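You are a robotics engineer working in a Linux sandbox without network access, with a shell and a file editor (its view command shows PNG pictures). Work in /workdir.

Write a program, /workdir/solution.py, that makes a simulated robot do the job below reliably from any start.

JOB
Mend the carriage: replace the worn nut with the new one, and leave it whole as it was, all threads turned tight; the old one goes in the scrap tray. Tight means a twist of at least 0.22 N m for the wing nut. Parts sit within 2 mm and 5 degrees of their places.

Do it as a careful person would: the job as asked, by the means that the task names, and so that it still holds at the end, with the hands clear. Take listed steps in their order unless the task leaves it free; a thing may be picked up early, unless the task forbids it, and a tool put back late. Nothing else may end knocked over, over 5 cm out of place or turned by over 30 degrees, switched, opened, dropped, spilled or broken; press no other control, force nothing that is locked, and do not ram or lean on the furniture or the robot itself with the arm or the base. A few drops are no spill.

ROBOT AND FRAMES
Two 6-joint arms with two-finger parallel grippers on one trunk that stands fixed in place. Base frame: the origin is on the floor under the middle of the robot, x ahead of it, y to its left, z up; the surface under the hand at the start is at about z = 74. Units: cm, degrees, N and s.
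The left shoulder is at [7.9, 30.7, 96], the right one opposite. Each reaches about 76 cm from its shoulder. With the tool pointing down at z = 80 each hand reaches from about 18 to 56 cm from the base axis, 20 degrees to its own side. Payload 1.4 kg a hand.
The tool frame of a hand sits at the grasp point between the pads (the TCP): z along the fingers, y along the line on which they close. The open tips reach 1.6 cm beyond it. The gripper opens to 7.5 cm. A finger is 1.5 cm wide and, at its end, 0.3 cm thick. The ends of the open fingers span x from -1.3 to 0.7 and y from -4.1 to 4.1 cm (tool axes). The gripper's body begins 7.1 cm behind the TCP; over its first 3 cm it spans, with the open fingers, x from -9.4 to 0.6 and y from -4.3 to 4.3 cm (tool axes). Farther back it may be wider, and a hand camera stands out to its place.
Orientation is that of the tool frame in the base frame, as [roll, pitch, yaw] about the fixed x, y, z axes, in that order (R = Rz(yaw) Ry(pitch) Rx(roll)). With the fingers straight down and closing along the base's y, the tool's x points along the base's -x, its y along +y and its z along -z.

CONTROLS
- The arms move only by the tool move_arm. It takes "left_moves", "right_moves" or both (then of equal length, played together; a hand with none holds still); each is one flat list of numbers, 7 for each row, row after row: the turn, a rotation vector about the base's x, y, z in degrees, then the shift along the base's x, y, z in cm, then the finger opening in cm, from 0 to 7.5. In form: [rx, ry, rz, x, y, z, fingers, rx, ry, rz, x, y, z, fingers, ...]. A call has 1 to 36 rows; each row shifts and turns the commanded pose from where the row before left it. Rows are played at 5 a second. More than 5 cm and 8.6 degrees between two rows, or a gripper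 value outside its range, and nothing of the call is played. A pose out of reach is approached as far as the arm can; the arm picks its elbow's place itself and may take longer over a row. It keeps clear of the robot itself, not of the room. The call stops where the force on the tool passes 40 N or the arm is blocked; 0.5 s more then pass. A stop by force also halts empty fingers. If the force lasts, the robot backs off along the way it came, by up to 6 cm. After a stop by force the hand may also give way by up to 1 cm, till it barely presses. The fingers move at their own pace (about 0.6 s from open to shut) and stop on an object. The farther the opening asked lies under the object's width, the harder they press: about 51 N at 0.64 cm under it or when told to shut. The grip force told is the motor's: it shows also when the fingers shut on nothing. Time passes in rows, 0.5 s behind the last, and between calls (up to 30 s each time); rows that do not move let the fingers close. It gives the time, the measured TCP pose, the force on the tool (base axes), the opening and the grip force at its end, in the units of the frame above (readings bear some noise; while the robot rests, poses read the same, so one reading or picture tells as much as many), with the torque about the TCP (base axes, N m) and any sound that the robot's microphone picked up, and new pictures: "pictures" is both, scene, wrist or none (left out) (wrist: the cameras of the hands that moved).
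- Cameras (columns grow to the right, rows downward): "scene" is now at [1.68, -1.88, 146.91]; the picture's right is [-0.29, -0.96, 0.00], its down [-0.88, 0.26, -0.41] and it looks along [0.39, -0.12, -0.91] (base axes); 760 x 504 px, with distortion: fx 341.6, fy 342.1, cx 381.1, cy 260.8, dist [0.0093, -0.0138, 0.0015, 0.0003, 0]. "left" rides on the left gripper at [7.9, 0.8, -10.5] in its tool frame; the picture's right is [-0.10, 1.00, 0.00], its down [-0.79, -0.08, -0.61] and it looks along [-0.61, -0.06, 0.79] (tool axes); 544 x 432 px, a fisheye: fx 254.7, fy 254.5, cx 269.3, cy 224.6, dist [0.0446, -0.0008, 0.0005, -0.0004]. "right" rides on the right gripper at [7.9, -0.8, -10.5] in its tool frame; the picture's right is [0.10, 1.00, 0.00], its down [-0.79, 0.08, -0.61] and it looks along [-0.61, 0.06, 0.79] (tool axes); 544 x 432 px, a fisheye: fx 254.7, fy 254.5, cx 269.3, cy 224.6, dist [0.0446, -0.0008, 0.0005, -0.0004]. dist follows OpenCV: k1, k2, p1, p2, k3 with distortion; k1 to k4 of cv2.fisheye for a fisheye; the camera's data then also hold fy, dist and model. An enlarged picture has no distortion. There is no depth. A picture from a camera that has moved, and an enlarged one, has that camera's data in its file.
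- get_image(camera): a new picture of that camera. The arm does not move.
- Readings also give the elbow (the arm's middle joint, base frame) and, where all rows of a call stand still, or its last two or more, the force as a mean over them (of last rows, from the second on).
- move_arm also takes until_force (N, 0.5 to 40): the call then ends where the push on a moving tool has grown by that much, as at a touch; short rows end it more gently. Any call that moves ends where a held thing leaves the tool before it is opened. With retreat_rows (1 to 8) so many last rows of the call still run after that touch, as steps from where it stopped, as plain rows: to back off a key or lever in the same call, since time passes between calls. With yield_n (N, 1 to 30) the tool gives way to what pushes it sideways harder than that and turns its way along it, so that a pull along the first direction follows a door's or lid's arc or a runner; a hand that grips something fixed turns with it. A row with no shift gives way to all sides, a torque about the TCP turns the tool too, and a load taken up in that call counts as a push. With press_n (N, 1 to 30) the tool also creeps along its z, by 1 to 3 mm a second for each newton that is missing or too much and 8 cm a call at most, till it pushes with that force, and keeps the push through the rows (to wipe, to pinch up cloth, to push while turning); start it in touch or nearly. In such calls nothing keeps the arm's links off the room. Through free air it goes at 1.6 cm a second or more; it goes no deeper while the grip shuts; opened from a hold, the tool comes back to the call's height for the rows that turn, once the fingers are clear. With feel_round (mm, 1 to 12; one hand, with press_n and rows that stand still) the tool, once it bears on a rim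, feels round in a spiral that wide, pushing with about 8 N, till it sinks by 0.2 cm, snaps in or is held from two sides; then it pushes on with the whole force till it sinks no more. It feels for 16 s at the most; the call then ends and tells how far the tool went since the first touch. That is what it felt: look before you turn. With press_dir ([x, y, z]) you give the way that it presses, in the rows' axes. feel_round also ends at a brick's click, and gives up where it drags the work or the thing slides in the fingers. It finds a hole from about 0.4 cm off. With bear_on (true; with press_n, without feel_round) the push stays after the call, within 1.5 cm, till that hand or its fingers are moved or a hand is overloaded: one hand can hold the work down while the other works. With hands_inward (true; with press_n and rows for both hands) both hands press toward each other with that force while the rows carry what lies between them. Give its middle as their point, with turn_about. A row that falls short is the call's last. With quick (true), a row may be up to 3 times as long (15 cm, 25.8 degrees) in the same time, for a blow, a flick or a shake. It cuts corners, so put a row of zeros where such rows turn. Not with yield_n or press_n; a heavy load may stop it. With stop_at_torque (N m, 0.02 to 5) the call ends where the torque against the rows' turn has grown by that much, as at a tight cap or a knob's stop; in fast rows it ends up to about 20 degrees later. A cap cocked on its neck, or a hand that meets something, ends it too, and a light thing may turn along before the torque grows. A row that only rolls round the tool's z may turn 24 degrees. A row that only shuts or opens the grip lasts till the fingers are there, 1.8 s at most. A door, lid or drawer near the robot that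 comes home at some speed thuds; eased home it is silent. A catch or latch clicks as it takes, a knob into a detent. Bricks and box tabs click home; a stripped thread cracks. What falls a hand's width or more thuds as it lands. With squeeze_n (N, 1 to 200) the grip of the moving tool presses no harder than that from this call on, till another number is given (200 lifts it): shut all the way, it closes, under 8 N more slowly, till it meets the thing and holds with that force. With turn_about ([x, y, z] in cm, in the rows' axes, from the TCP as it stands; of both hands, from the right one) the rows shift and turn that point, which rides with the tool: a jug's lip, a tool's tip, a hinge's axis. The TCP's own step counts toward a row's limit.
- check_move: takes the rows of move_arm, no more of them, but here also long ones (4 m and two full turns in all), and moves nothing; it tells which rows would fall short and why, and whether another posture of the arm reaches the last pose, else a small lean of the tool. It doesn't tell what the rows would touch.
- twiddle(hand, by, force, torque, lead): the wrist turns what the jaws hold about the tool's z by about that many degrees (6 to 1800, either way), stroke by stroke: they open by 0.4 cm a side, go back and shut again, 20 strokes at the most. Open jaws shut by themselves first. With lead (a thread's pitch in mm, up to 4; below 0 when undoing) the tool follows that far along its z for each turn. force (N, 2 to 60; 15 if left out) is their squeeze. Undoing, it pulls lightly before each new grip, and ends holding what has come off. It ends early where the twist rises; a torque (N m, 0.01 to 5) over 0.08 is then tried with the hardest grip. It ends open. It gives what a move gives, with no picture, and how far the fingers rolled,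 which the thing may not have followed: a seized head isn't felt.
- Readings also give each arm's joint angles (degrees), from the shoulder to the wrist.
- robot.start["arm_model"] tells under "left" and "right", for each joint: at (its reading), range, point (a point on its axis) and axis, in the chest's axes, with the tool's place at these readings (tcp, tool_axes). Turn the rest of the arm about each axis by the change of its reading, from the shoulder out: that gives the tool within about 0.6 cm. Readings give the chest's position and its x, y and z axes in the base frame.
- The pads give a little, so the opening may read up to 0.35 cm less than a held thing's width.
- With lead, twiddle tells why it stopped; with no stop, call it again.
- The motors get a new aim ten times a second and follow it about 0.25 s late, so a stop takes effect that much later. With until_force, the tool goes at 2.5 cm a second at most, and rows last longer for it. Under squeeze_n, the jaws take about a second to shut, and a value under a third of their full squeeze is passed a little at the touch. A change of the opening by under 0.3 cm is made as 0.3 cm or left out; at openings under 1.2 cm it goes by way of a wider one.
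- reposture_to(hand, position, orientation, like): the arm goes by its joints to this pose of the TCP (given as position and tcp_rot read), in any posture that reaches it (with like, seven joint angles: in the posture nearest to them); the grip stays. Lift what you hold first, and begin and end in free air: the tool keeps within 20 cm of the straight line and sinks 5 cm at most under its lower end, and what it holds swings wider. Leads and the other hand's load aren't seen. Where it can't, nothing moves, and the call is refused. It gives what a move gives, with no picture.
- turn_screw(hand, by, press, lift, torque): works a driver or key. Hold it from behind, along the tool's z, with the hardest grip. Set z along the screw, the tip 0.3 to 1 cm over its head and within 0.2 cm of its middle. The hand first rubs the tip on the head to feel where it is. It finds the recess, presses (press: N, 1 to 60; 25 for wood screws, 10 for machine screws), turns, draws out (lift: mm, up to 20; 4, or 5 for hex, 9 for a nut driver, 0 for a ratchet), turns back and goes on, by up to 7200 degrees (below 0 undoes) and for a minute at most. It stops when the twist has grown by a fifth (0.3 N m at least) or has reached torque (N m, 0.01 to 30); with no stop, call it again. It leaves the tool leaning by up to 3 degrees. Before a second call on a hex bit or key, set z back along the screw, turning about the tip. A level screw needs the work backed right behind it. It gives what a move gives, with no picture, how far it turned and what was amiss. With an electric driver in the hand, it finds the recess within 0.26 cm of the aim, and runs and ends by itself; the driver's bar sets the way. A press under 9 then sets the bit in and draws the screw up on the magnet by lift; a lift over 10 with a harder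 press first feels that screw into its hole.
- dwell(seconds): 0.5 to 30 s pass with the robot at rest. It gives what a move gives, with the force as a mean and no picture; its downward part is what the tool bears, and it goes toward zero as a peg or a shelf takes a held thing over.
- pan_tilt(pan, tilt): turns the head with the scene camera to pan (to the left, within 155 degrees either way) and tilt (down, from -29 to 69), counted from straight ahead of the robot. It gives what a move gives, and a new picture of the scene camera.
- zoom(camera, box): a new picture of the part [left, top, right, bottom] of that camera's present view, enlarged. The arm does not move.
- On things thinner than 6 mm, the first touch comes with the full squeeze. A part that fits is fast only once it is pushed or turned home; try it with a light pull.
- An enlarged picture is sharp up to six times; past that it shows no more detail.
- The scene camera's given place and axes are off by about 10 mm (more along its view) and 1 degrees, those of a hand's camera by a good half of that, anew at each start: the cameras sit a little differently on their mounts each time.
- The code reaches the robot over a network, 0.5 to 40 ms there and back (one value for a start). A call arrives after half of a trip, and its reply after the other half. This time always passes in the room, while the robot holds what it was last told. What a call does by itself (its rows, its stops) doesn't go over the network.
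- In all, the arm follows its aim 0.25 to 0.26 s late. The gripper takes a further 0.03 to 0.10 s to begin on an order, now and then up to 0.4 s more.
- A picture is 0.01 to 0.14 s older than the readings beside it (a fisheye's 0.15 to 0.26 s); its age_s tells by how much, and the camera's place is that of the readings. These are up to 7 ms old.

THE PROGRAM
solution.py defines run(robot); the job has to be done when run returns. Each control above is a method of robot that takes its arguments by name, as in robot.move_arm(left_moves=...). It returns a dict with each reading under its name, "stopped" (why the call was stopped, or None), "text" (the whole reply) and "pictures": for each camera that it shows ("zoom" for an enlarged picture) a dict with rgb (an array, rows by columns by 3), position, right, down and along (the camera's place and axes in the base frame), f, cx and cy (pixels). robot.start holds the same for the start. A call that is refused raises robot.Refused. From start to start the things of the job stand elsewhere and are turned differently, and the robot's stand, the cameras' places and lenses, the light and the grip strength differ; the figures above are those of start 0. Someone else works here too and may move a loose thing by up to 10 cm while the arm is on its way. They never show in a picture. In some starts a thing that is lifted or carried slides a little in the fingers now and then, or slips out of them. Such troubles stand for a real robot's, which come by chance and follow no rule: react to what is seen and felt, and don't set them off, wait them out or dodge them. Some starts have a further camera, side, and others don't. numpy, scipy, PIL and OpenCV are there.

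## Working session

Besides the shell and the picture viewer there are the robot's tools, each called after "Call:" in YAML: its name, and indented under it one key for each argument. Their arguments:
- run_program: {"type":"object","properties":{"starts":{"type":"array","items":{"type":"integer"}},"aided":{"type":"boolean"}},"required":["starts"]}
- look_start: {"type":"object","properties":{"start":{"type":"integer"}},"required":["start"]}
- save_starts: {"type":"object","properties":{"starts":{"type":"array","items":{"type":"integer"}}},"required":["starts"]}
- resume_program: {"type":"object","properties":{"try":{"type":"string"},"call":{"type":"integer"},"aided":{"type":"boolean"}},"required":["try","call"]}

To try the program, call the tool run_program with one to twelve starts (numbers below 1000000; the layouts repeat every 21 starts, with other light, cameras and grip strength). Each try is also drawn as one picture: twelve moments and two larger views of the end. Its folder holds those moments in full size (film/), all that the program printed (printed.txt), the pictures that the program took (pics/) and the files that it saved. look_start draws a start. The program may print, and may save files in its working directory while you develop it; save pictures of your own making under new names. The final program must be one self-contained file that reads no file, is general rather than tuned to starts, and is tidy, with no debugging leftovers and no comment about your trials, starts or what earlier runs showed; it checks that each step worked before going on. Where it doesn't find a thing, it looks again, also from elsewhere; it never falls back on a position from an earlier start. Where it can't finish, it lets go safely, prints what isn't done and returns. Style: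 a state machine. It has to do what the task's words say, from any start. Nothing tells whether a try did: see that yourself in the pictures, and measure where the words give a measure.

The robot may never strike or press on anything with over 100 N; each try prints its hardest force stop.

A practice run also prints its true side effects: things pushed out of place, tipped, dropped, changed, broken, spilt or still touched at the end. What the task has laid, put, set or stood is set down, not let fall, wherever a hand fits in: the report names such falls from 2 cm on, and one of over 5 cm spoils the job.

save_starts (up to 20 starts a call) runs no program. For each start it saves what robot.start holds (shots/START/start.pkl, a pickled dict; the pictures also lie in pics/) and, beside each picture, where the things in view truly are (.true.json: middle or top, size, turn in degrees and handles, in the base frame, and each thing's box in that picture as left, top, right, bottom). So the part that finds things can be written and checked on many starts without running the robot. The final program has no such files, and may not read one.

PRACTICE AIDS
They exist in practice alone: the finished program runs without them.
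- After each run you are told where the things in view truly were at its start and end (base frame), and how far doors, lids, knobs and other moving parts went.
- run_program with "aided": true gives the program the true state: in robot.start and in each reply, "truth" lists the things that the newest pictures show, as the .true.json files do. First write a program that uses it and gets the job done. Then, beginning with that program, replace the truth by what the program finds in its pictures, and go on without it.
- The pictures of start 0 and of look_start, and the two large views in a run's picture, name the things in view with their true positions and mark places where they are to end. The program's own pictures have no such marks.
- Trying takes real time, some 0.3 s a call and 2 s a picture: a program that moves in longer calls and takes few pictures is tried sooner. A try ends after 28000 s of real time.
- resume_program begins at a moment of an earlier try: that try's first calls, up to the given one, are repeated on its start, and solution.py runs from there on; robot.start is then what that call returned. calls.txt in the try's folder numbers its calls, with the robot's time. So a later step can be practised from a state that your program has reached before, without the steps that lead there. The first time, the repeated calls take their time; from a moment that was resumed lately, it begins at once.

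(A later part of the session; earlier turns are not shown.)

```bash
cd /workdir/dev; cat x12.py; cat x2.py; cat build.py; cat p7_states.py
```

```text
def slips(job,thing,count,rng):
    b=job.bench
    for k in range(count):
        try:
            if b.is_over_seat(thing) and thing is not b.worn or tilt(thing.pose)>3: job.park(thing,np.array([37.,b.carriage.pose[1,3]]))
            wing=thing in b.wings;up=job.entry(thing)
            plan=job.fetch(thing,shift(z=THREAD*wing)@b.seat(thing),thing not in (b.new,b.plate));arm=plan.arm
            goal=shift(z=-THREAD*wing)@plan.goal
            outward=thing is b.worn or thing is not b.new and rng.random()<.5
            if outward:
                job.bring(arm,goal,up+.6)
                p=b.tray.pose[:3,3]+(0,0,4.4) if thing is b.worn and arm.side=='right' else np.r_[goal[:2,3]+(-11,rng.uniform(-4,4)),TABLE+1.4]
                H=pose(p)@pose(R=thing.pose[:3,:3])@inv(thing.offset)
                if thing is b.worn and arm.side=='right': H=spin(H,bearing(p-arm.chain.points[0])-yaw_of(H))
            else: H=shift(z=up+1.5)@goal@inv(thing.offset)
            follow,send=arm.follow,arm.send
            def leaky(rows,**o):
                del arm.send
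                k=int(rng.integers(1,min(len(rows)-1,8))) if outward else int(rng.integers(max(1,len(rows)-7),len(rows)-1))
                rows=[np.array(r) for r in rows[:k+2]]
                for r in rows[k:]: r[6]=min(arm.width+1.2,7.5)
                send(rows);raise KeyError
            def marked(poses,lag,*a,**o):
                if len(a)==2: arm.send=leaky;del arm.follow
                follow(poses,lag,*a,**o)
            arm.follow=marked
            try: job.skim(arm,H)
            except KeyError: pass
            n=DR[0].n;C=b.carriage.pose;at=dp(inv(C)@thing.pose)
            thing.lay(thing.pose);thing.lost=True
            first=[];find=job.find
            def noting(t):
                find(t)
                if t is thing: first.append(dp(inv(C)@t.pose))
            job.find=noting
            for attempt in range(5):
                try: job.recover();ok=True;break
                except Setback as e: print('  setback in recover',e,DR[0].n);ok=False
            del job.find
            print('OK  ' if ok else 'FAIL',thing.name,f'{n}..{DR[0].n}','from',at,'|',' > '.join(first))
            if not ok:
                raise SystemError('stop')
            if thing is b.worn and b.is_scrapped(): return
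        except Setback as e:
            print('  setback',e,DR[0].n)
            for a in job.arms:
                a.__dict__.pop('follow',None);a.__dict__.pop('send',None)
            job.recover()
SLIPS=[('worn',6),('new',5),('plate',3),('wing',3)]
def _slipping(job):
    b=job.bench;rng=np.random.default_rng(int(time.time()*1000)%100000)
    try:
        for name,count in SLIPS:
            slips(job,{'worn':b.worn,'new':b.new,'wing':b.wings[int(rng.integers(2))],'plate':b.plate}[name],count,rng)
            for _ in range(3):
                try:
                    if name=='worn': _scrap(job)
                    if name=='new': job.seat_new_nut()
                    if name=='plate': job.put_on_plate()
                    break
                except Setback as e: print('  setback in step',e,DR[0].n);job.recover()
    except Setback as e: print('ENDED',e,DR[0].n)
    raise SystemError('stop')
_scrap=Job.scrap_worn_nut
Job.scrap_worn_nut=_slipping
MAXSET[0]=4
import sys,re
parts=''.join(open(f'/workdir/dev/{p}.py').read() for p in('p1_geom','p2_vision','p3_models','p4_arm','p5_bench','p6_job','p7_states'))
if sys.argv[1:2]==['final']:
    out=''.join(l for l in parts.splitlines(True) if '# DEV' not in l)
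else:
    out=parts+open('/workdir/dev/dbg.py').read()
    for a in sys.argv[1:]:
        if a.endswith('.py'): out+=open('/workdir/dev/'+a).read()
        else: r,n=a.split(':');out+=f'RESUME=({r!r},{n})\n'
    out+=open('/workdir/dev/tail.py').read()
open('/workdir/solution.py','w').write(out);compile(out,'solution.py','exec')


# ---------------------------------------------------------------- turning a wing nut

STROKE_SQUEEZE = 30
BEND = 3.           # degrees a row; a faster elbow throws the hand off the stud's axis
WINDOWS = {97.5: 0, 112.5: 3, 120: 3.4, 180: 5}     # spans of yaw for quarter or half turns, and their worth
LOOSENED = 2.4      # opening at which the fingers just let go of the hub
TIGHT = .46         # N m; the margin over the job's 0.22 covers the friction in the reading


class Turner:
    """Turns a wing nut on its stud, stroke by stroke, within the yaws that an arm can reach."""

    def __init__(self, handler, wing):
        self.handler, self.bench, self.wing = handler, handler.bench, wing
        wing.grip, options = WING_GRIPS[0], []
        for arm, lean in product(handler.arms, (18, 24, 30, 36)):
            costs = handler.costs(arm, wing, self.bench.seat(wing), lean, hover=1.8)
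            for (i, low), (j, high) in product(enumerate(YAWS), repeat=2):
                if high - low in WINDOWS and costs[i:j + 1].max() < 10:
                    score = WINDOWS[high - low] - costs[i:j + 1].mean() - costs[i:j + 1].max() / 2
                    options.append((score, arm, lean, low, high))
        if not options:
            raise Setback('a wing nut is out of reach')
        _, self.arm, self.lean, self.low, self.high = max(options, key=lambda option: option[0])
        self.yaw, self.lag, self.by_tips = (self.low + self.high) / 2, np.zeros(6), True
        dwindow(self)  # DEV

    @property
    def height(self):
        return self.bench.height(self.wing)

    @property
    def nearly_off(self):
        return self.height > THREAD - .17

    def poses(self, end, step):
        """Tool poses round the stud, up to this yaw."""
        M = shift(z=self.height) @ self.bench.seat(self.wing)
        yaws = np.linspace(self.yaw, end, int(abs(end - self.yaw) / step) + 2)[1:]
        self.yaw = end
        return [self.wing.grasp(M, yaw, self.lean, .35 * self.by_tips) for yaw in yaws]

    def look(self):
        for _ in range(3):
            if self.bench.see_on_stud(self.arm, self.wing):
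                return
            self.arm.grip(self.arm.opening)
            self.bench.see_carriage(self.arm)
        self.wing.lost = True
        raise Setback('a wing nut is not seen on its stud')

    def approach(self):
        """Bring the open fingers down round the wing nut."""
        self.handler.travel(self.arm, shift(z=HOVER) @ self.poses(self.yaw, 1)[0], self.wing.grip.opening)
        self.bench.see_carriage(self.arm)
        self.bench.see_plate_again(self.arm)
        self.look()
        self.arm.glide(self.poses(self.yaw, 1)[0])
        self.lag = self.arm.lasting_lag

    def grip(self, way, squeeze):
        """Swing the open fingers back and take the wing tips or, where they must hold a loose nut steady, the hub.

        In a narrow window the two grips take turns.
        """
        arm, wing = self.arm, self.wing
        period, phase = 180 if self.high - self.low >= 180 else 90, 90 * self.nearly_off
        start = self.low if way > 0 else self.high
        for _ in range(8):
            yaw = start + way * ((way * (heading(wing.pose) + phase - start) + 4) % period - 4)
            self.by_tips = abs(wrap(heading(wing.pose) - yaw, 180)) < 45
            if abs(yaw - self.yaw) > 6:
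                poses, lag = self.poses(yaw, 14), arm.lasting_lag
                lag[5] = min(lag[5], self.lag[5])   # without the last stroke's press
                arm.follow(poses + poses[-1:], lag, swing=17, bend=BEND, quick=True)
            self.look()
            askew = wrap(heading(wing.pose) + 90 * (not self.by_tips) - self.yaw, 180)
            if abs(askew) < 6:
                H = self.poses(self.yaw + askew, 90)[0]
                arm.settle(H, .15, .2, 4)
                self.lag = arm.lasting_lag
                if self.handler.close_on(arm, H, WING_SPAN if self.by_tips else wing.grip.width, squeeze):
                    dstroke(self)  # DEV
                    return
                log('   regrip', DR[0].n, arm.width, arm.miss(H)[3:])  # DEV
                arm.grip(wing.grip.opening)
        raise Setback('the grip on a wing nut missed')

    def turn_to(self, yaw, torque=TIGHT):
        """Turn the gripped wing nut, unless the twist grows by this torque first; a loose one is pressed down."""
        before, press = self.yaw, self.nearly_off * (1.1 if self.by_tips else .3)
        try:
            self.arm.follow(self.poses(yaw, 7.6), self.lag - DOWN * press, bend=BEND, stop_at_torque=torque)
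        except Setback:
            self.yaw, self.lag = yaw_of(self.arm.hand), np.zeros(6)
        self.wing.lay(shift(z=(self.yaw - before) * PITCH / 360) @ spin(self.wing.pose, self.yaw - before))

    def comes_off(self):
        """Pull lightly; the hand goes back down if the thread still holds."""
        arm, before, lag = self.arm, self.arm.hand, self.arm.lag
        self.wing.ride(arm)
        resting = self.wing.pose
        arm.lift(2.3)
        rise = arm.hand[2, 3] - before[2, 3]
        dtug(arm, before)  # DEV
        if rise > 1.1 or rise > .5 and self.bench.see_held(arm) and self.wing.pose[2, 3] > resting[2, 3] + .35:
            return True
        self.wing.lay(resting)
        arm.follow([shift(z=z) @ before for z in (1.8, 1.2, .6, .2, 0)], lag)
        return False

    def undo(self):
        """Turn the wing nut off its stud; it ends in the hand."""
        arm = self.arm
        self.approach()
        turning = False
        for _ in range(45):
            seated, nearly_off = self.height < .1, self.nearly_off
            self.grip(1, FULL_SQUEEZE if seated else STROKE_SQUEEZE)
            off = nearly_off and not turning and self.comes_off()
            if not off:
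                self.turn_to(self.high, 2 * TIGHT if seated else TIGHT)
                turning = self.yaw == self.high
                off = nearly_off and not self.by_tips and self.comes_off()
            if off:
                arm.grip(0, squeeze_n=FULL_SQUEEZE)
                return self.handler.lift_clear(arm)
            arm.grip(self.wing.grip.opening)
        raise Setback('a wing nut does not come off')

    def overrun(self):
        """How far past the window there is room for fingers that are shut on the hub."""
        costs = self.handler.costs(self.arm, self.wing, self.bench.seat(self.wing), self.lean, 0, LOOSENED)
        return 7.5 * np.cumprod(costs[YAWS < self.low][::-1][:3] < 10).sum()

    def tighten(self):
        """Turn on in small steps, then open the fingers; True if the twist has risen far enough."""
        arm, twists, tight = self.arm, [self.arm.torque[2]], False
        end = self.low - (self.overrun() if self.height < .06 and not self.by_tips else 0)
        while self.yaw > end and not tight and len(twists) < 45:
            self.turn_to(max(end, self.yaw - (4 if twists[-1] > .12 else 7)), 2 * TIGHT)
            twists.append(arm.torque[2])
            tight = np.mean(twists[-2:]) >= TIGHT
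        dtwists(self, twists)  # DEV
        if self.yaw < self.low - 1:
            arm.grip(LOOSENED)
            arm.follow(self.poses(self.low, 7.6), self.lag)
        arm.grip(self.wing.grip.opening)
        return tight

    def do_up(self):
        """Run the wing nut down its stud and tighten it; False if it binds or does not take the thread."""
        self.approach()
        expected = self.height
        while self.height < expected + 4 * PITCH:
            self.grip(-1, FULL_SQUEEZE if self.height < .2 else STROKE_SQUEEZE)
            start, free = self.yaw, (self.height - .03) / PITCH * 360
            if free > 10:
                self.turn_to(max(self.low, self.yaw - free))
            tight = self.tighten()
            expected -= max(start - self.yaw, 60) * PITCH / 360
            if tight:
                self.look()
                break
        self.arm.lift(HOVER)
        return tight and self.height < .3


# ---------------------------------------------------------------- the job

class Job(Handler):
    """Each state does one step, checks it and names the next one."""

    def __init__(self, robot):
        super().__init__(robot)
        self.tight = [False, False]

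    def find_carriage(self):
        for arm, lookout in product(self.arms, LOOKOUTS):
            self.look_out(arm, *lookout)
            arm.calibrate()
            self.bench.spot_carriage(arm)
            if not self.bench.carriage.lost:
                return 'calibrate_arms'
        raise Setback('the carriage was not found')

    def calibrate_arms(self):
        bench = self.bench
        for arm in self.arms:
            for count, vantage in enumerate(VANTAGES):
                self.look_at(bench.carriage, *vantage, arm)
                arm.calibrate()
                if not (arm.sightings and bench.see_carriage(arm)):
                    bench.spot_carriage(arm)
                if count and min(arm.calibrations, arm.sightings) >= 2:
                    break
            else:
                raise Setback(f'the {arm.side} camera does not make out its fingers and the carriage')
        return 'survey_table'

    def survey_table(self):
        bench = self.bench
        for arm, lookout in product(self.arms[::-1], LOOKOUTS[:3]):
            self.look_out(arm, *lookout)
            bench.see_carriage(arm)
            view = arm.look()
            bench.map(arm, view)
            for thing in (bench.new, bench.tray):
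                if thing.lost:
                    bench.spot(arm, thing, bench.hunches_standing(thing, bench.candidates(arm, thing, view)))
        for thing in (bench.new, bench.tray):
            if thing.lost:
                self.find(thing)
        return 'take_off_wing_nuts'

    def take_off_wing_nuts(self):
        for wing in self.bench.wings:
            if self.bench.is_over_seat(wing):
                turner = Turner(self, wing)
                turner.undo()
                self.set_aside(turner.arm)
        return 'take_off_plate'

    def take_off_plate(self):
        bench = self.bench
        bench.cover(False)
        if bench.is_over_seat(bench.plate):
            self.park(bench.plate, bench.plate.pose[:3, 3])
        return 'scrap_worn_nut'

    def scrap_worn_nut(self):
        bench = self.bench
        if not bench.is_scrapped():
            before = bench.tray.pose
            plan = self.fetch(bench.worn, before @ shift(z=TRAY_FLOOR), True)
            self.bring(plan.arm, plan.goal, 4)
            if not bench.see_again(plan.arm, bench.tray):
                bench.tray.lost = True
                raise Setback('the scrap tray is not where it was')
            self.set_down(plan.arm, bench.tray.pose @ inv(before) @ plan.goal)
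            if not bench.is_scrapped():
                raise Setback('the worn nut is not seen in the scrap tray')
        return 'seat_new_nut'

    def put_on_seat(self, thing):
        bench = self.bench
        if not bench.is_seated(thing):
            plan = self.fetch(thing, bench.seat(thing), False)
            self.insert(plan.arm, plan.goal)
            if not (bench.see_near_seat(plan.arm, thing, 1.) and bench.is_seated(thing)):
                raise Setback(f'the {thing.name} does not sit in its place')

    def seat_new_nut(self):
        self.put_on_seat(self.bench.new)
        return 'put_on_plate'

    def put_on_plate(self):
        self.put_on_seat(self.bench.plate)
        self.bench.cover(True)
        return 'put_on_wing_nuts'

    def put_on_wing_nuts(self):
        bench = self.bench
        for i, wing in enumerate(bench.wings):
            if not bench.is_over_seat(wing):
                plan = self.fetch(wing, shift(z=THREAD) @ bench.seat(wing), True)
                self.insert(plan.arm, shift(z=-THREAD) @ plan.goal)
            if not self.tight[i]:
                dstate(self, 'put_on_wing_nuts')  # DEV
                turner = Turner(self, wing)
                self.tight[i] = turner.do_up()
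                if not self.tight[i]:
                    turner.undo()
                    raise Setback('a wing nut did not run down its stud')
        return 'check_scrap_tray'

    def check_scrap_tray(self):
        bench = self.bench
        arm = self.look_at(bench.worn)
        bench.see_carriage(arm)
        for thing in (bench.tray, bench.worn):
            if not bench.see_again(arm, thing):
                self.find(thing)
        return 'clear_hands' if bench.is_scrapped() else 'scrap_worn_nut'

    def clear_hands(self):
        for arm in self.arms:
            self.withdraw(arm)
        return 'done'

    def unload(self, arm):
        if arm.load:
            self.check_load(arm)
            self.set_aside(arm)

    def recover(self):
        """After a setback: get the hands clear, find what is lost, and put down what they still hold."""
        bench = self.bench
        for arm in self.arms:
            if arm.load and not arm.load.tumbled:
                try:
                    self.lift_clear(arm)
                    continue
                except Setback as trouble:
                    print(f'recover: {trouble}')
            if not arm.withdrawn:
                self.let_go(arm)
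        for thing in bench.things:
            if thing.lost and thing.pose is not None:
                self.find(thing)
        for arm in self.arms:
            self.unload(arm)
        for part in (*bench.wings, bench.new, bench.worn, bench.plate):
            if not (part.lost or part is bench.worn and bench.is_scrapped()):
                self.stand_up(part)
                if part.pose[2, 3] > TABLE + .1 and not bench.is_over_seat(part):
                    self.park(part, part.pose[:3, 3])

    def give_up(self, state):
        """Let go safely, and say which steps are left."""
        for step, arm in product((self.unload, self.let_go, self.withdraw), self.arms):
            try:
                step(arm)
            except Exception as trouble:
                print(f'give_up: {trouble}')
        print('Not done:', ', '.join(STEPS[STEPS.index(state):]).replace('_', ' '))


STEPS = ['find_carriage', 'calibrate_arms', 'survey_table', 'take_off_wing_nuts', 'take_off_plate', 'scrap_worn_nut',
         'seat_new_nut', 'put_on_plate', 'put_on_wing_nuts', 'check_scrap_tray', 'clear_hands']
MOST_SETBACKS = 12


def run(robot):
    job, state, setbacks, shaken = Job(robot), STEPS[0], 0, False
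    job, state = dresume(job, state)  # DEV
    while state != 'done' and setbacks < MOST_SETBACKS:
        try:
            if shaken:
                job.recover()
                shaken = False
            dstate(job, state)  # DEV
            state = getattr(job, state)()
        except Exception as trouble:    # a refused call or a failed fit is a setback like any other
            print(f'{state}: {trouble}')
            setbacks, shaken = setbacks + 1, True
            dsetback(job, setbacks)  # DEV
    if state != 'done':
        job.give_up(state)
    dextra(job)  # DEV
```

```bash
cd /workdir/dev; cat p6_job.py
```

```text
# ---------------------------------------------------------------- choosing and making moves

YAWS = np.arange(-135, 136, 7.5)
LEANS = (12, 18, 24, 30, 36, 42, 48, 0, -12, -18, -24, -30)
HOVER = 3.5
TIP = 4.5           # degrees by which the new nut is tipped to enter its pocket
DOWN = np.array([0, 0, 0, 0, 0, -1.])
NO_WAY = 100.
FULL_SQUEEZE = 200
LOOKOUTS = [  # x, y (to the arm's own side), z, yaw, lean, opening
    (37, 12, 96, -10, 18, 7.5), (36, 28, 96, -10, 22, 2.5), (31, 24, 95, -20, 0, 5), (35, 0, 95, -30, 10, 6.5),
    (42, 20, 94, 20, 25, 3.5), (34, 38, 94, 15, 10, 7), (44, 6, 94, -40, 25, 4.5), (27, 10, 94, -50, 0, 3)]
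VANTAGES = [(0, 7.5), (35, 3.5), (-25, 6), (18, 2.5), (-12, 5), (45, 7)]   # yaw to the arm's own side, opening


@dataclass
class Plan:
    cost: float
    arm: Arm
    lean: float
    yaw: float      # of the tool as it takes the thing
    goal: np.ndarray


class Handler:
    """Finds, picks, carries and puts things with either arm."""

    def __init__(self, robot):
        self.arms = [Arm(robot, side) for side in ('left', 'right')]
        self.bench = Bench()
        self.misses = []    # places and plans of the picks that have failed since the last good one

    def travel(self, arm, goal, opening=None):
        """Go to a pose low over the things, with the other arm out of the way."""
        for other in self.arms:
            if other is not arm:
                self.withdraw(other)
        self.skim(arm, goal, opening)

    def withdraw(self, arm):
        if not arm.withdrawn:
            self.skim(arm, tool_at((30, arm.sign * 40, TABLE + 22)))
            arm.withdrawn = True

    def skim(self, arm, goal, opening=None):
        points = hand_points(max(arm.width, opening or 0))
        room, step = 3., 3.5
        if arm.load:
            load = np.r_[lattice(2, *arm.load.shape.size[:2]), arm.load.corners()]
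            points = np.r_[points, carry(arm.load.offset, load)]
            room, step, opening = 1.4, 2., None
        routes, length = [], norm(arm.miss(goal)[3:5]) + 1
        for detour in (0, 5, 10) if length > 20 else (0,):
            path = np.array([arm.hand] + between(arm.hand, goal, step * length / (length + detour)))
            path[:, 0, 3] -= detour * np.sin(np.linspace(0, np.pi, len(path)))
            X = np.array([carry(H, points) for H in path])
            lift = np.maximum((self.bench.heights(X, 2.) + room - X[..., 2]).max(1), 0)
            path[:, 2, 3] = np.maximum(path[:, 2, 3], maximum_filter1d((path[:, 2, 3] + lift) * (lift > 0), 3))
            routes.append((lift.max() + 2 * lift.mean() + .2 * detour, detour, path))
        path = min(routes)[2]
        if path[0, 2, 3] > arm.hand[2, 3] + .3:
            arm.glide(path[0])
        lag = (arm.lag if arm.load else arm.lasting_lag) + DOWN * np.clip(arm.lag[5], 0, .8)
        arm.follow([blend(path[0], path[1], .4), *path[1:-1], blend(path[-2], path[-1], .6), path[-1]], lag, opening,
                   step + .5)
        if abs(arm.miss(goal)[5]) > .8:
            arm.glide(goal)

    def costs(self, arm, thing, M, lean, hover=HOVER, opening=None):
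        """How awkward a grip on the thing at M is, for each of the tool's yaws."""
        costs = np.full(len(YAWS), NO_WAY)
        offset = M[:2, 3] - arm.chain.points[0, :2]
        if norm(offset) > 75:
            return costs
        ahead = bearing(offset)
        poses = [thing.grasp(M, yaw, lean) for yaw in YAWS]
        X = np.array([carry(H, hand_points(opening or thing.grip.opening)) for H in poses])
        room = X[..., 2] - self.bench.heights(X, .8, thing)
        room = np.minimum(room[:, :4].min(1) + 2.5, room[:, 4:].min(1))
        doubt = .1 if abs(M[2, 3] - TABLE) < .05 else .4
        room[(X[:, :4, 2] < self.bench.heights(X[:, :4], .2, thing) - doubt).any(1)] = 0
        first = np.argmin(np.abs(YAWS - ahead))
        for indices in (range(first, len(YAWS)), range(first, -1, -1)):
            q = arm.chain.home
            for i in indices:
                q, slack = arm.slack(poses[i], q)
                if slack > 2:
                    slack = min(slack, arm.slack(shift(z=hover) @ poses[i], q)[1] + 1.5)
                if slack < -8:
                    break
                if slack > 2 and room[i] > 1.2:
                    costs[i] = abs(lean) / 12 + abs(YAWS[i] - ahead) / 120 + 14 / slack + max(0, 2.4 - room[i])
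        for place, plan in self.misses:
            if plan.arm is arm and abs(plan.lean - lean) < 10 and norm(place - M[:3, 3]) < 2:
                alike = (np.abs(YAWS - plan.yaw) < 20) & (costs < 10)
                costs[alike] = np.minimum(costs[alike] + 4, 9.9)
        return costs

    def best_put(self, thing, costs, yaw, goal, any_heading):
        """Cost and pose for putting down at goal a thing gripped at this yaw; the plate keeps its ends' places."""
        M, period = thing.pose, 360 if thing is self.bench.plate else 180
        needed = wrap(heading(goal) - heading(M), period)
        turns = YAWS - yaw if any_heading else needed + np.array([-period, 0, period])
        total = np.interp(yaw + turns, YAWS, costs, NO_WAY, NO_WAY) + np.abs(turns) / 180
        return total.min(), pose(goal[:3, 3]) @ turn(z=heading(M) + turns[total.argmin()])

    def plan(self, thing, grip, goal, any_heading):
        """The best way for one arm to take a thing to goal with this grip, or None."""
        thing.grip, M, plans = grip, thing.pose, []
        yaws = YAWS if grip.yaw is None else wrap(heading(M) + grip.yaw, 180) + np.array([-180, 0, 180])
        for lean, arm in product(LEANS, self.arms):
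            if plans and min(plan.cost for plan in plans) < lean / 6 + .5:
                break
            takes = np.interp(yaws, YAWS, self.costs(arm, thing, M, lean), NO_WAY, NO_WAY)
            if takes.min() < 10:
                puts = self.costs(arm, thing, goal, lean)
                if thing is self.bench.new:
                    puts = np.maximum(puts, self.costs(arm, thing, goal, lean - 1.5 * TIP))
                for yaw, take in zip(yaws, takes):
                    put, end = self.best_put(thing, puts, yaw, goal, any_heading)
                    if max(take, put) < 10:
                        plans.append(Plan(take + put, arm, lean, yaw, end))
        return min(plans, key=lambda plan: plan.cost, default=None)

    def spots(self, thing, near):
        """Bare places on the table, with room for the fingers, nearest first."""
        bench = self.bench
        a, b = thing.shape.size[:2] if thing is bench.plate else (2.5, 2.5)
        R = flat(bench.carriage.pose, 0)[:3, :3]
        places = lattice(1.5, 12, 33) + (38, 0, TABLE)
        places = places[on_grid(bench.free, places[:, None] + lattice(1, a + 1, b + 1) @ R.T).all(1)]
        around = lattice(1.5, a + 2.5, b + 1.5) @ R.T
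        places = places[(bench.heights(places[:, None] + around, 1.2, thing) < TABLE + .1).all(1)]
        spots = []
        for place in sorted(places, key=lambda p: norm(p[:2] - near[:2])):
            if len(spots) < 10 and all(norm(place - spot[:3, 3]) > 4 for spot in spots):
                spots.append(pose(place, R))
        return spots

    def look_out(self, arm, x, y, z, yaw, lean, opening):
        self.travel(arm, tool_at((x, arm.sign * y, z), arm.sign * yaw, lean), opening)

    def look_at(self, thing, yaw=0., opening=7.5, arm=None):
        """Point a hand's camera, by default the nearer one's, at the thing's last place."""
        x, y = thing.pose[:2, 3]
        arm = arm or self.arms[int(y < 0)]
        shoulder = arm.chain.points[0, :2]
        offset = np.array([np.clip(x, 32, 54), y]) - shoulder
        reach, ahead = np.clip(norm(offset) - 2, 26, 54), bearing(offset)
        place = shoulder + offset * reach / norm(offset)
        self.travel(arm, tool_at((*place, TABLE + 16), ahead + arm.sign * yaw, reach - 26), opening)
        return arm

    def find_near(self, thing):
        thing.lost = True
        return any(self.bench.search(self.look_at(thing, *vantage), thing, close=True) for vantage in VANTAGES[:3])

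    def find(self, thing):
        """Look for a lost thing: round its last place, then all over the table, where a close look has to agree."""
        last = thing.pose
        if last is not None and self.find_near(thing):
            return
        for arm, lookout in product(self.arms, LOOKOUTS):
            self.look_out(arm, *lookout)
            if self.bench.search(arm, thing, close=False) and self.find_near(thing):
                return
            thing.rest = last
        raise Setback(f'the {thing.name} was not found')

    def close_on(self, arm, H, width, squeeze=FULL_SQUEEZE):
        """Shut the fingers; True if they stop on something this wide, and the hand has not crept up from H."""
        arm.grip(0, squeeze_n=squeeze)
        if arm.width > width + .25:
            arm.grip(0)
        return abs(arm.width - width + .1) < .35 and arm.miss(H)[5] > -.33

    def check_load(self, arm):
        if not arm.holds:
            raise Setback(f'the {arm.load.name} slipped out of the fingers')

    def hand_for(self, arm, M, exact=True):
        """The hand's pose that brings the load, as it now sits in the fingers, to M."""
        self.check_load(arm)
        if not self.bench.see_held(arm) and exact:
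            raise Setback(f'the {arm.load.name} is not seen in the fingers')
        dinsert(self.bench, arm, arm.load, M)  # DEV
        return M @ inv(arm.load.offset)

    def pick(self, thing, plan):
        arm, bench = plan.arm, self.bench
        start = thing.pose

        def grasp(over):
            turned = 0 if thing.grip.yaw is None else heading(thing.pose @ inv(start))
            return thing.grasp(thing.pose, plan.yaw + turned, plan.lean, over)

        def look():
            bench.see_carriage(arm)
            if not bench.see_again(arm, thing):
                thing.lost = True
                raise Setback(f'the {thing.name} is not where it was')

        self.misses.append((start[:3, 3], plan))
        self.travel(arm, grasp(HOVER), thing.grip.opening)
        look()
        arm.glide(grasp(.4))
        higher = 0.
        for _ in range(6):
            if thing.tumbled:   # the fingers hide it now, and may touch the table
                arm.creep(grasp(0), .3, .5)
            else:
                look()
                arm.settle(grasp(higher))
            if self.close_on(arm, grasp(higher), thing.grip.width) or thing.tumbled and arm.width > 1:
                thing.ride(arm)
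                self.lift_clear(arm)
                return self.misses.clear()
            higher += .15 * (arm.width > thing.grip.width)
            arm.grip(thing.grip.opening)
            if thing.tumbled:
                break
        thing.lost = True
        raise Setback(f'the grip on the {thing.name} missed')

    def lift_clear(self, arm):
        """Raise the load straight off whatever passes through it."""
        self.check_load(arm)
        thing, bench = arm.load, self.bench
        clear = thing.pose[2, 3] + .6
        if bench.is_over_seat(thing):
            clear = bench.seat(thing)[2, 3] + self.entry(thing) + .4
        if thing.pose[2, 3] < clear:
            arm.creep(shift(z=clear - thing.pose[2, 3]) @ arm.hand, .8, 3.)
        self.check_load(arm)
        bench.see_held(arm)
        if thing.pose[2, 3] < clear - .4:
            raise Setback(f'the {thing.name} did not come up with the hand')

    def entry(self, thing):
        """The height over its seat at which a part first meets the carriage."""
        if thing in self.bench.wings:
            return STUD_TOP - WING_SEAT
        return NUT_SEAT + NEW_NUT.size[2] - PLATE_SEAT if thing is self.bench.plate else PLATE_SEAT - NUT_SEAT

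    def bring(self, arm, goal, over):
        self.bench.call_roll(arm)
        self.travel(arm, shift(z=over) @ goal @ inv(arm.load.offset))
        self.check_load(arm)
        self.bench.see_carriage(arm)

    def release(self, arm, M, free):
        """Open the fingers once the hand's lag is nearly what it was in free air."""
        thing = arm.load
        arm.ease_off(free + .5)
        thing.lay(M)
        arm.grip(thing.grip.opening)
        arm.lift(HOVER)
        self.bench.see_carriage(arm)

    def let_go(self, arm):
        """Lower whatever the hand holds until it rests, open the fingers and lift them clear."""
        thing = arm.load
        if thing and arm.width > .2:
            arm.creep(shift(z=TABLE - thing.pose[2, 3]) @ arm.hand, .6, .8)
        if thing:
            thing.lay(thing.pose)
            thing.lost = True
        arm.grip(arm.opening or min(arm.width + 1.6, 7.5))
        if arm.hand[2, 3] < TABLE + 12:
            arm.lift(HOVER)

    def set_down(self, arm, goal):
        """Stand the load on a level surface."""
        thing = arm.load
        arm.glide(shift(z=.3) @ self.hand_for(arm, goal, exact=False))
        free = arm.lag[5]
        arm.creep(shift(z=-.3) @ self.hand_for(arm, goal, exact=False), .4, .7)
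        self.check_load(arm)
        self.bench.see_held(arm)
        if min(thing.pose[2, 3], carry(arm.hand, hand_points(arm.width))[:, 2].min()) > goal[2, 3] + .6:
            raise Setback(f'the {thing.name} met something on its way down')
        self.release(arm, flat(thing.pose, goal[2, 3]), free)
        if not self.bench.see_again(arm, thing):
            thing.lost = True
            raise Setback(f'the {thing.name} does not stand where it was put')

    def slide_in(self, arm, target):
        """Slide the load towards the target until it sinks; the push stays light, or friction would hold it."""
        level = arm.hand[2, 3]
        for _ in range(10):
            across = np.clip(.5 * (target - arm.load.pose)[:2, 3], -.25, .25)
            arm.nudge(*[np.r_[0, 0, 0, across, min(-.02, level - arm.hand[2, 3])] / 3] * 3)
            if arm.hand[2, 3] < level - .25 or norm(across) < .08:
                return

    def insert(self, arm, goal):
        """Lower the load onto its seat; the nut, which has no lead-in, is tipped into a corner of its pocket."""
        thing, bench = arm.load, self.bench
        entry, home = self.entry(thing), THREAD if thing in bench.wings else 0

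        def hand_for(M, height):
            bench.see_carriage(arm)
            return shift(z=height) @ self.hand_for(arm, M)

        self.bring(arm, goal, entry + 1.5)
        x, y = np.sign((inv(goal) @ arm.hand)[:2, 2]) * (thing is bench.new)
        for short in (.14, .07, .2, .02, .14, .07):
            tipped = goal @ shift(-short * x, -short * y) @ turn(-TIP * y, TIP * x)
            arm.glide(hand_for(tipped, entry + .7))
            arm.settle(hand_for(tipped, entry + .5), .07, .3, 5)
            free = arm.lag[5]
            arm.creep(hand_for(tipped, home - .15), .3, .6)
            for sticks in range(3):
                H = hand_for(goal, home - .15)
                if bench.height(thing) < home + min(.45, (entry - home) * .55):
                    if tilt(thing.pose) > 3:
                        arm.glide(H)
                    return self.release(arm, flat(thing.pose, goal[2, 3] + home), free + .3)
                if sticks < 2:
                    self.slide_in(arm, goal @ shift(.1 * x, .1 * y))
                    arm.creep(H, .3, .7)
            arm.ease_off(free)
            self.lift_clear(arm)
        raise Setback(f'the {thing.name} does not go in')

    def set_aside(self, arm):
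        """Stand the load on the nearest bare place."""
        thing = arm.load
        lean = np.degrees(np.arccos(-(inv(thing.offset))[2, 2]))
        for spot in self.spots(thing, thing.pose[:3, 3]):
            cost, goal = self.best_put(thing, self.costs(arm, thing, spot, lean), yaw_of(arm.hand), spot,
                                       thing is not self.bench.plate)
            if cost < 10:
                self.bring(arm, goal, 1.4)
                return self.set_down(arm, goal)
        raise Setback(f'there is no room for the {thing.name}')

    def park(self, thing, near):
        """Move a thing to a bare place near this point."""
        for grip, spot in product(thing.shape.grips, self.spots(thing, near)):
            plan = self.plan(thing, grip, spot, thing is not self.bench.plate)
            if plan:
                self.pick(thing, plan)
                self.bring(plan.arm, plan.goal, 1.4)
                return self.set_down(plan.arm, plan.goal)
        raise Setback(f'the {thing.name} cannot be reached')

    def open_table(self, thing, arm, lean):
        """The hand's pose for letting a tumbled thing go where there is room all round, or None."""
        for spot in self.spots(thing, np.array([34, arm.sign * 14]))[:3]:
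            costs = self.costs(arm, thing, spot, lean)
            if costs.min() < 10:
                return thing.grasp(spot, YAWS[costs.argmin()], lean)
        return None

    def swings(self, thing, arm, way):
        """The widest swing of the hand's lean, down (way 1) or up (way -1), that rights a tumbled thing."""
        leans, upside_down = sorted(LEANS)[::-way], tilt(thing.pose) > 160
        askew = np.abs(wrap(YAWS - bearing(-way * thing.pose[:3, 2]))) * (not upside_down)
        for take in leans:
            costs = self.costs(arm, thing, thing.pose, take)
            best = np.argmin(askew + costs)
            if askew[best] > 16 or costs[best] > 9:
                continue
            for lean in leans[::-1]:
                goal = self.open_table(thing, arm, lean) if way * (take - lean) < tilt(thing.pose) + 6 else None
                if goal is not None:
                    return [Plan(way * (lean - take), arm, take, YAWS[best], goal)]
        return []

    def rescues(self, thing, arm):
        """Ways to bring a tumbled thing out of an awkward place; the closing fingers square it either way round."""
        askew = np.abs(wrap(YAWS - bearing(thing.pose[:3, 2]), 90))
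        for lean in LEANS:
            costs = self.costs(arm, thing, thing.pose, lean) + askew / 6
            goal = self.open_table(thing, arm, lean) if costs.min() < 20 else None
            if goal is not None:
                yield Plan(costs.min(), arm, lean, YAWS[costs.argmin()], goal)

    def plan_righting(self, thing):
        """A swing if there is one, or else a rescue by a grip on the thing's middle; None if neither."""
        thing.grip = thing.shape.side_grip
        plans = [plan for arm in self.arms for way in (1, -1) for plan in self.swings(thing, arm, way)]
        if not plans:
            thing.grip = replace(thing.grip, middle=(0, 0, thing.shape.size[2] / 2))
            plans = [plan for arm in self.arms for plan in self.rescues(thing, arm)]
        return min(plans, key=lambda plan: plan.cost, default=None)

    def stand_up(self, thing):
        """Take a tumbled thing from its top side and let it go as nearly upright as the hand can lean."""
        for _ in range(5):
            if not thing.tumbled:
                return
            plan = self.plan_righting(thing)
            dplan(thing, plan)  # DEV
            if not plan:
                break
            self.pick(thing, plan)
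            self.travel(plan.arm, shift(z=2) @ plan.goal)
            self.let_go(plan.arm)
            self.find(thing)
        raise Setback(f'the {thing.name} lies on its side')

    def fetch(self, thing, goal, any_heading):
        """Pick a thing up so that it can be put at goal, by way of the table's middle if need be."""
        for _ in range(2):
            plan = self.plan(thing, thing.shape.grips[0], goal, any_heading)
            dplan(thing, plan)  # DEV
            if plan and plan.lean <= 36:
                self.pick(thing, plan)
                return plan
            self.park(thing, np.array([40., 0]))
        raise Setback(f'the {thing.name} cannot be brought to its place')
```

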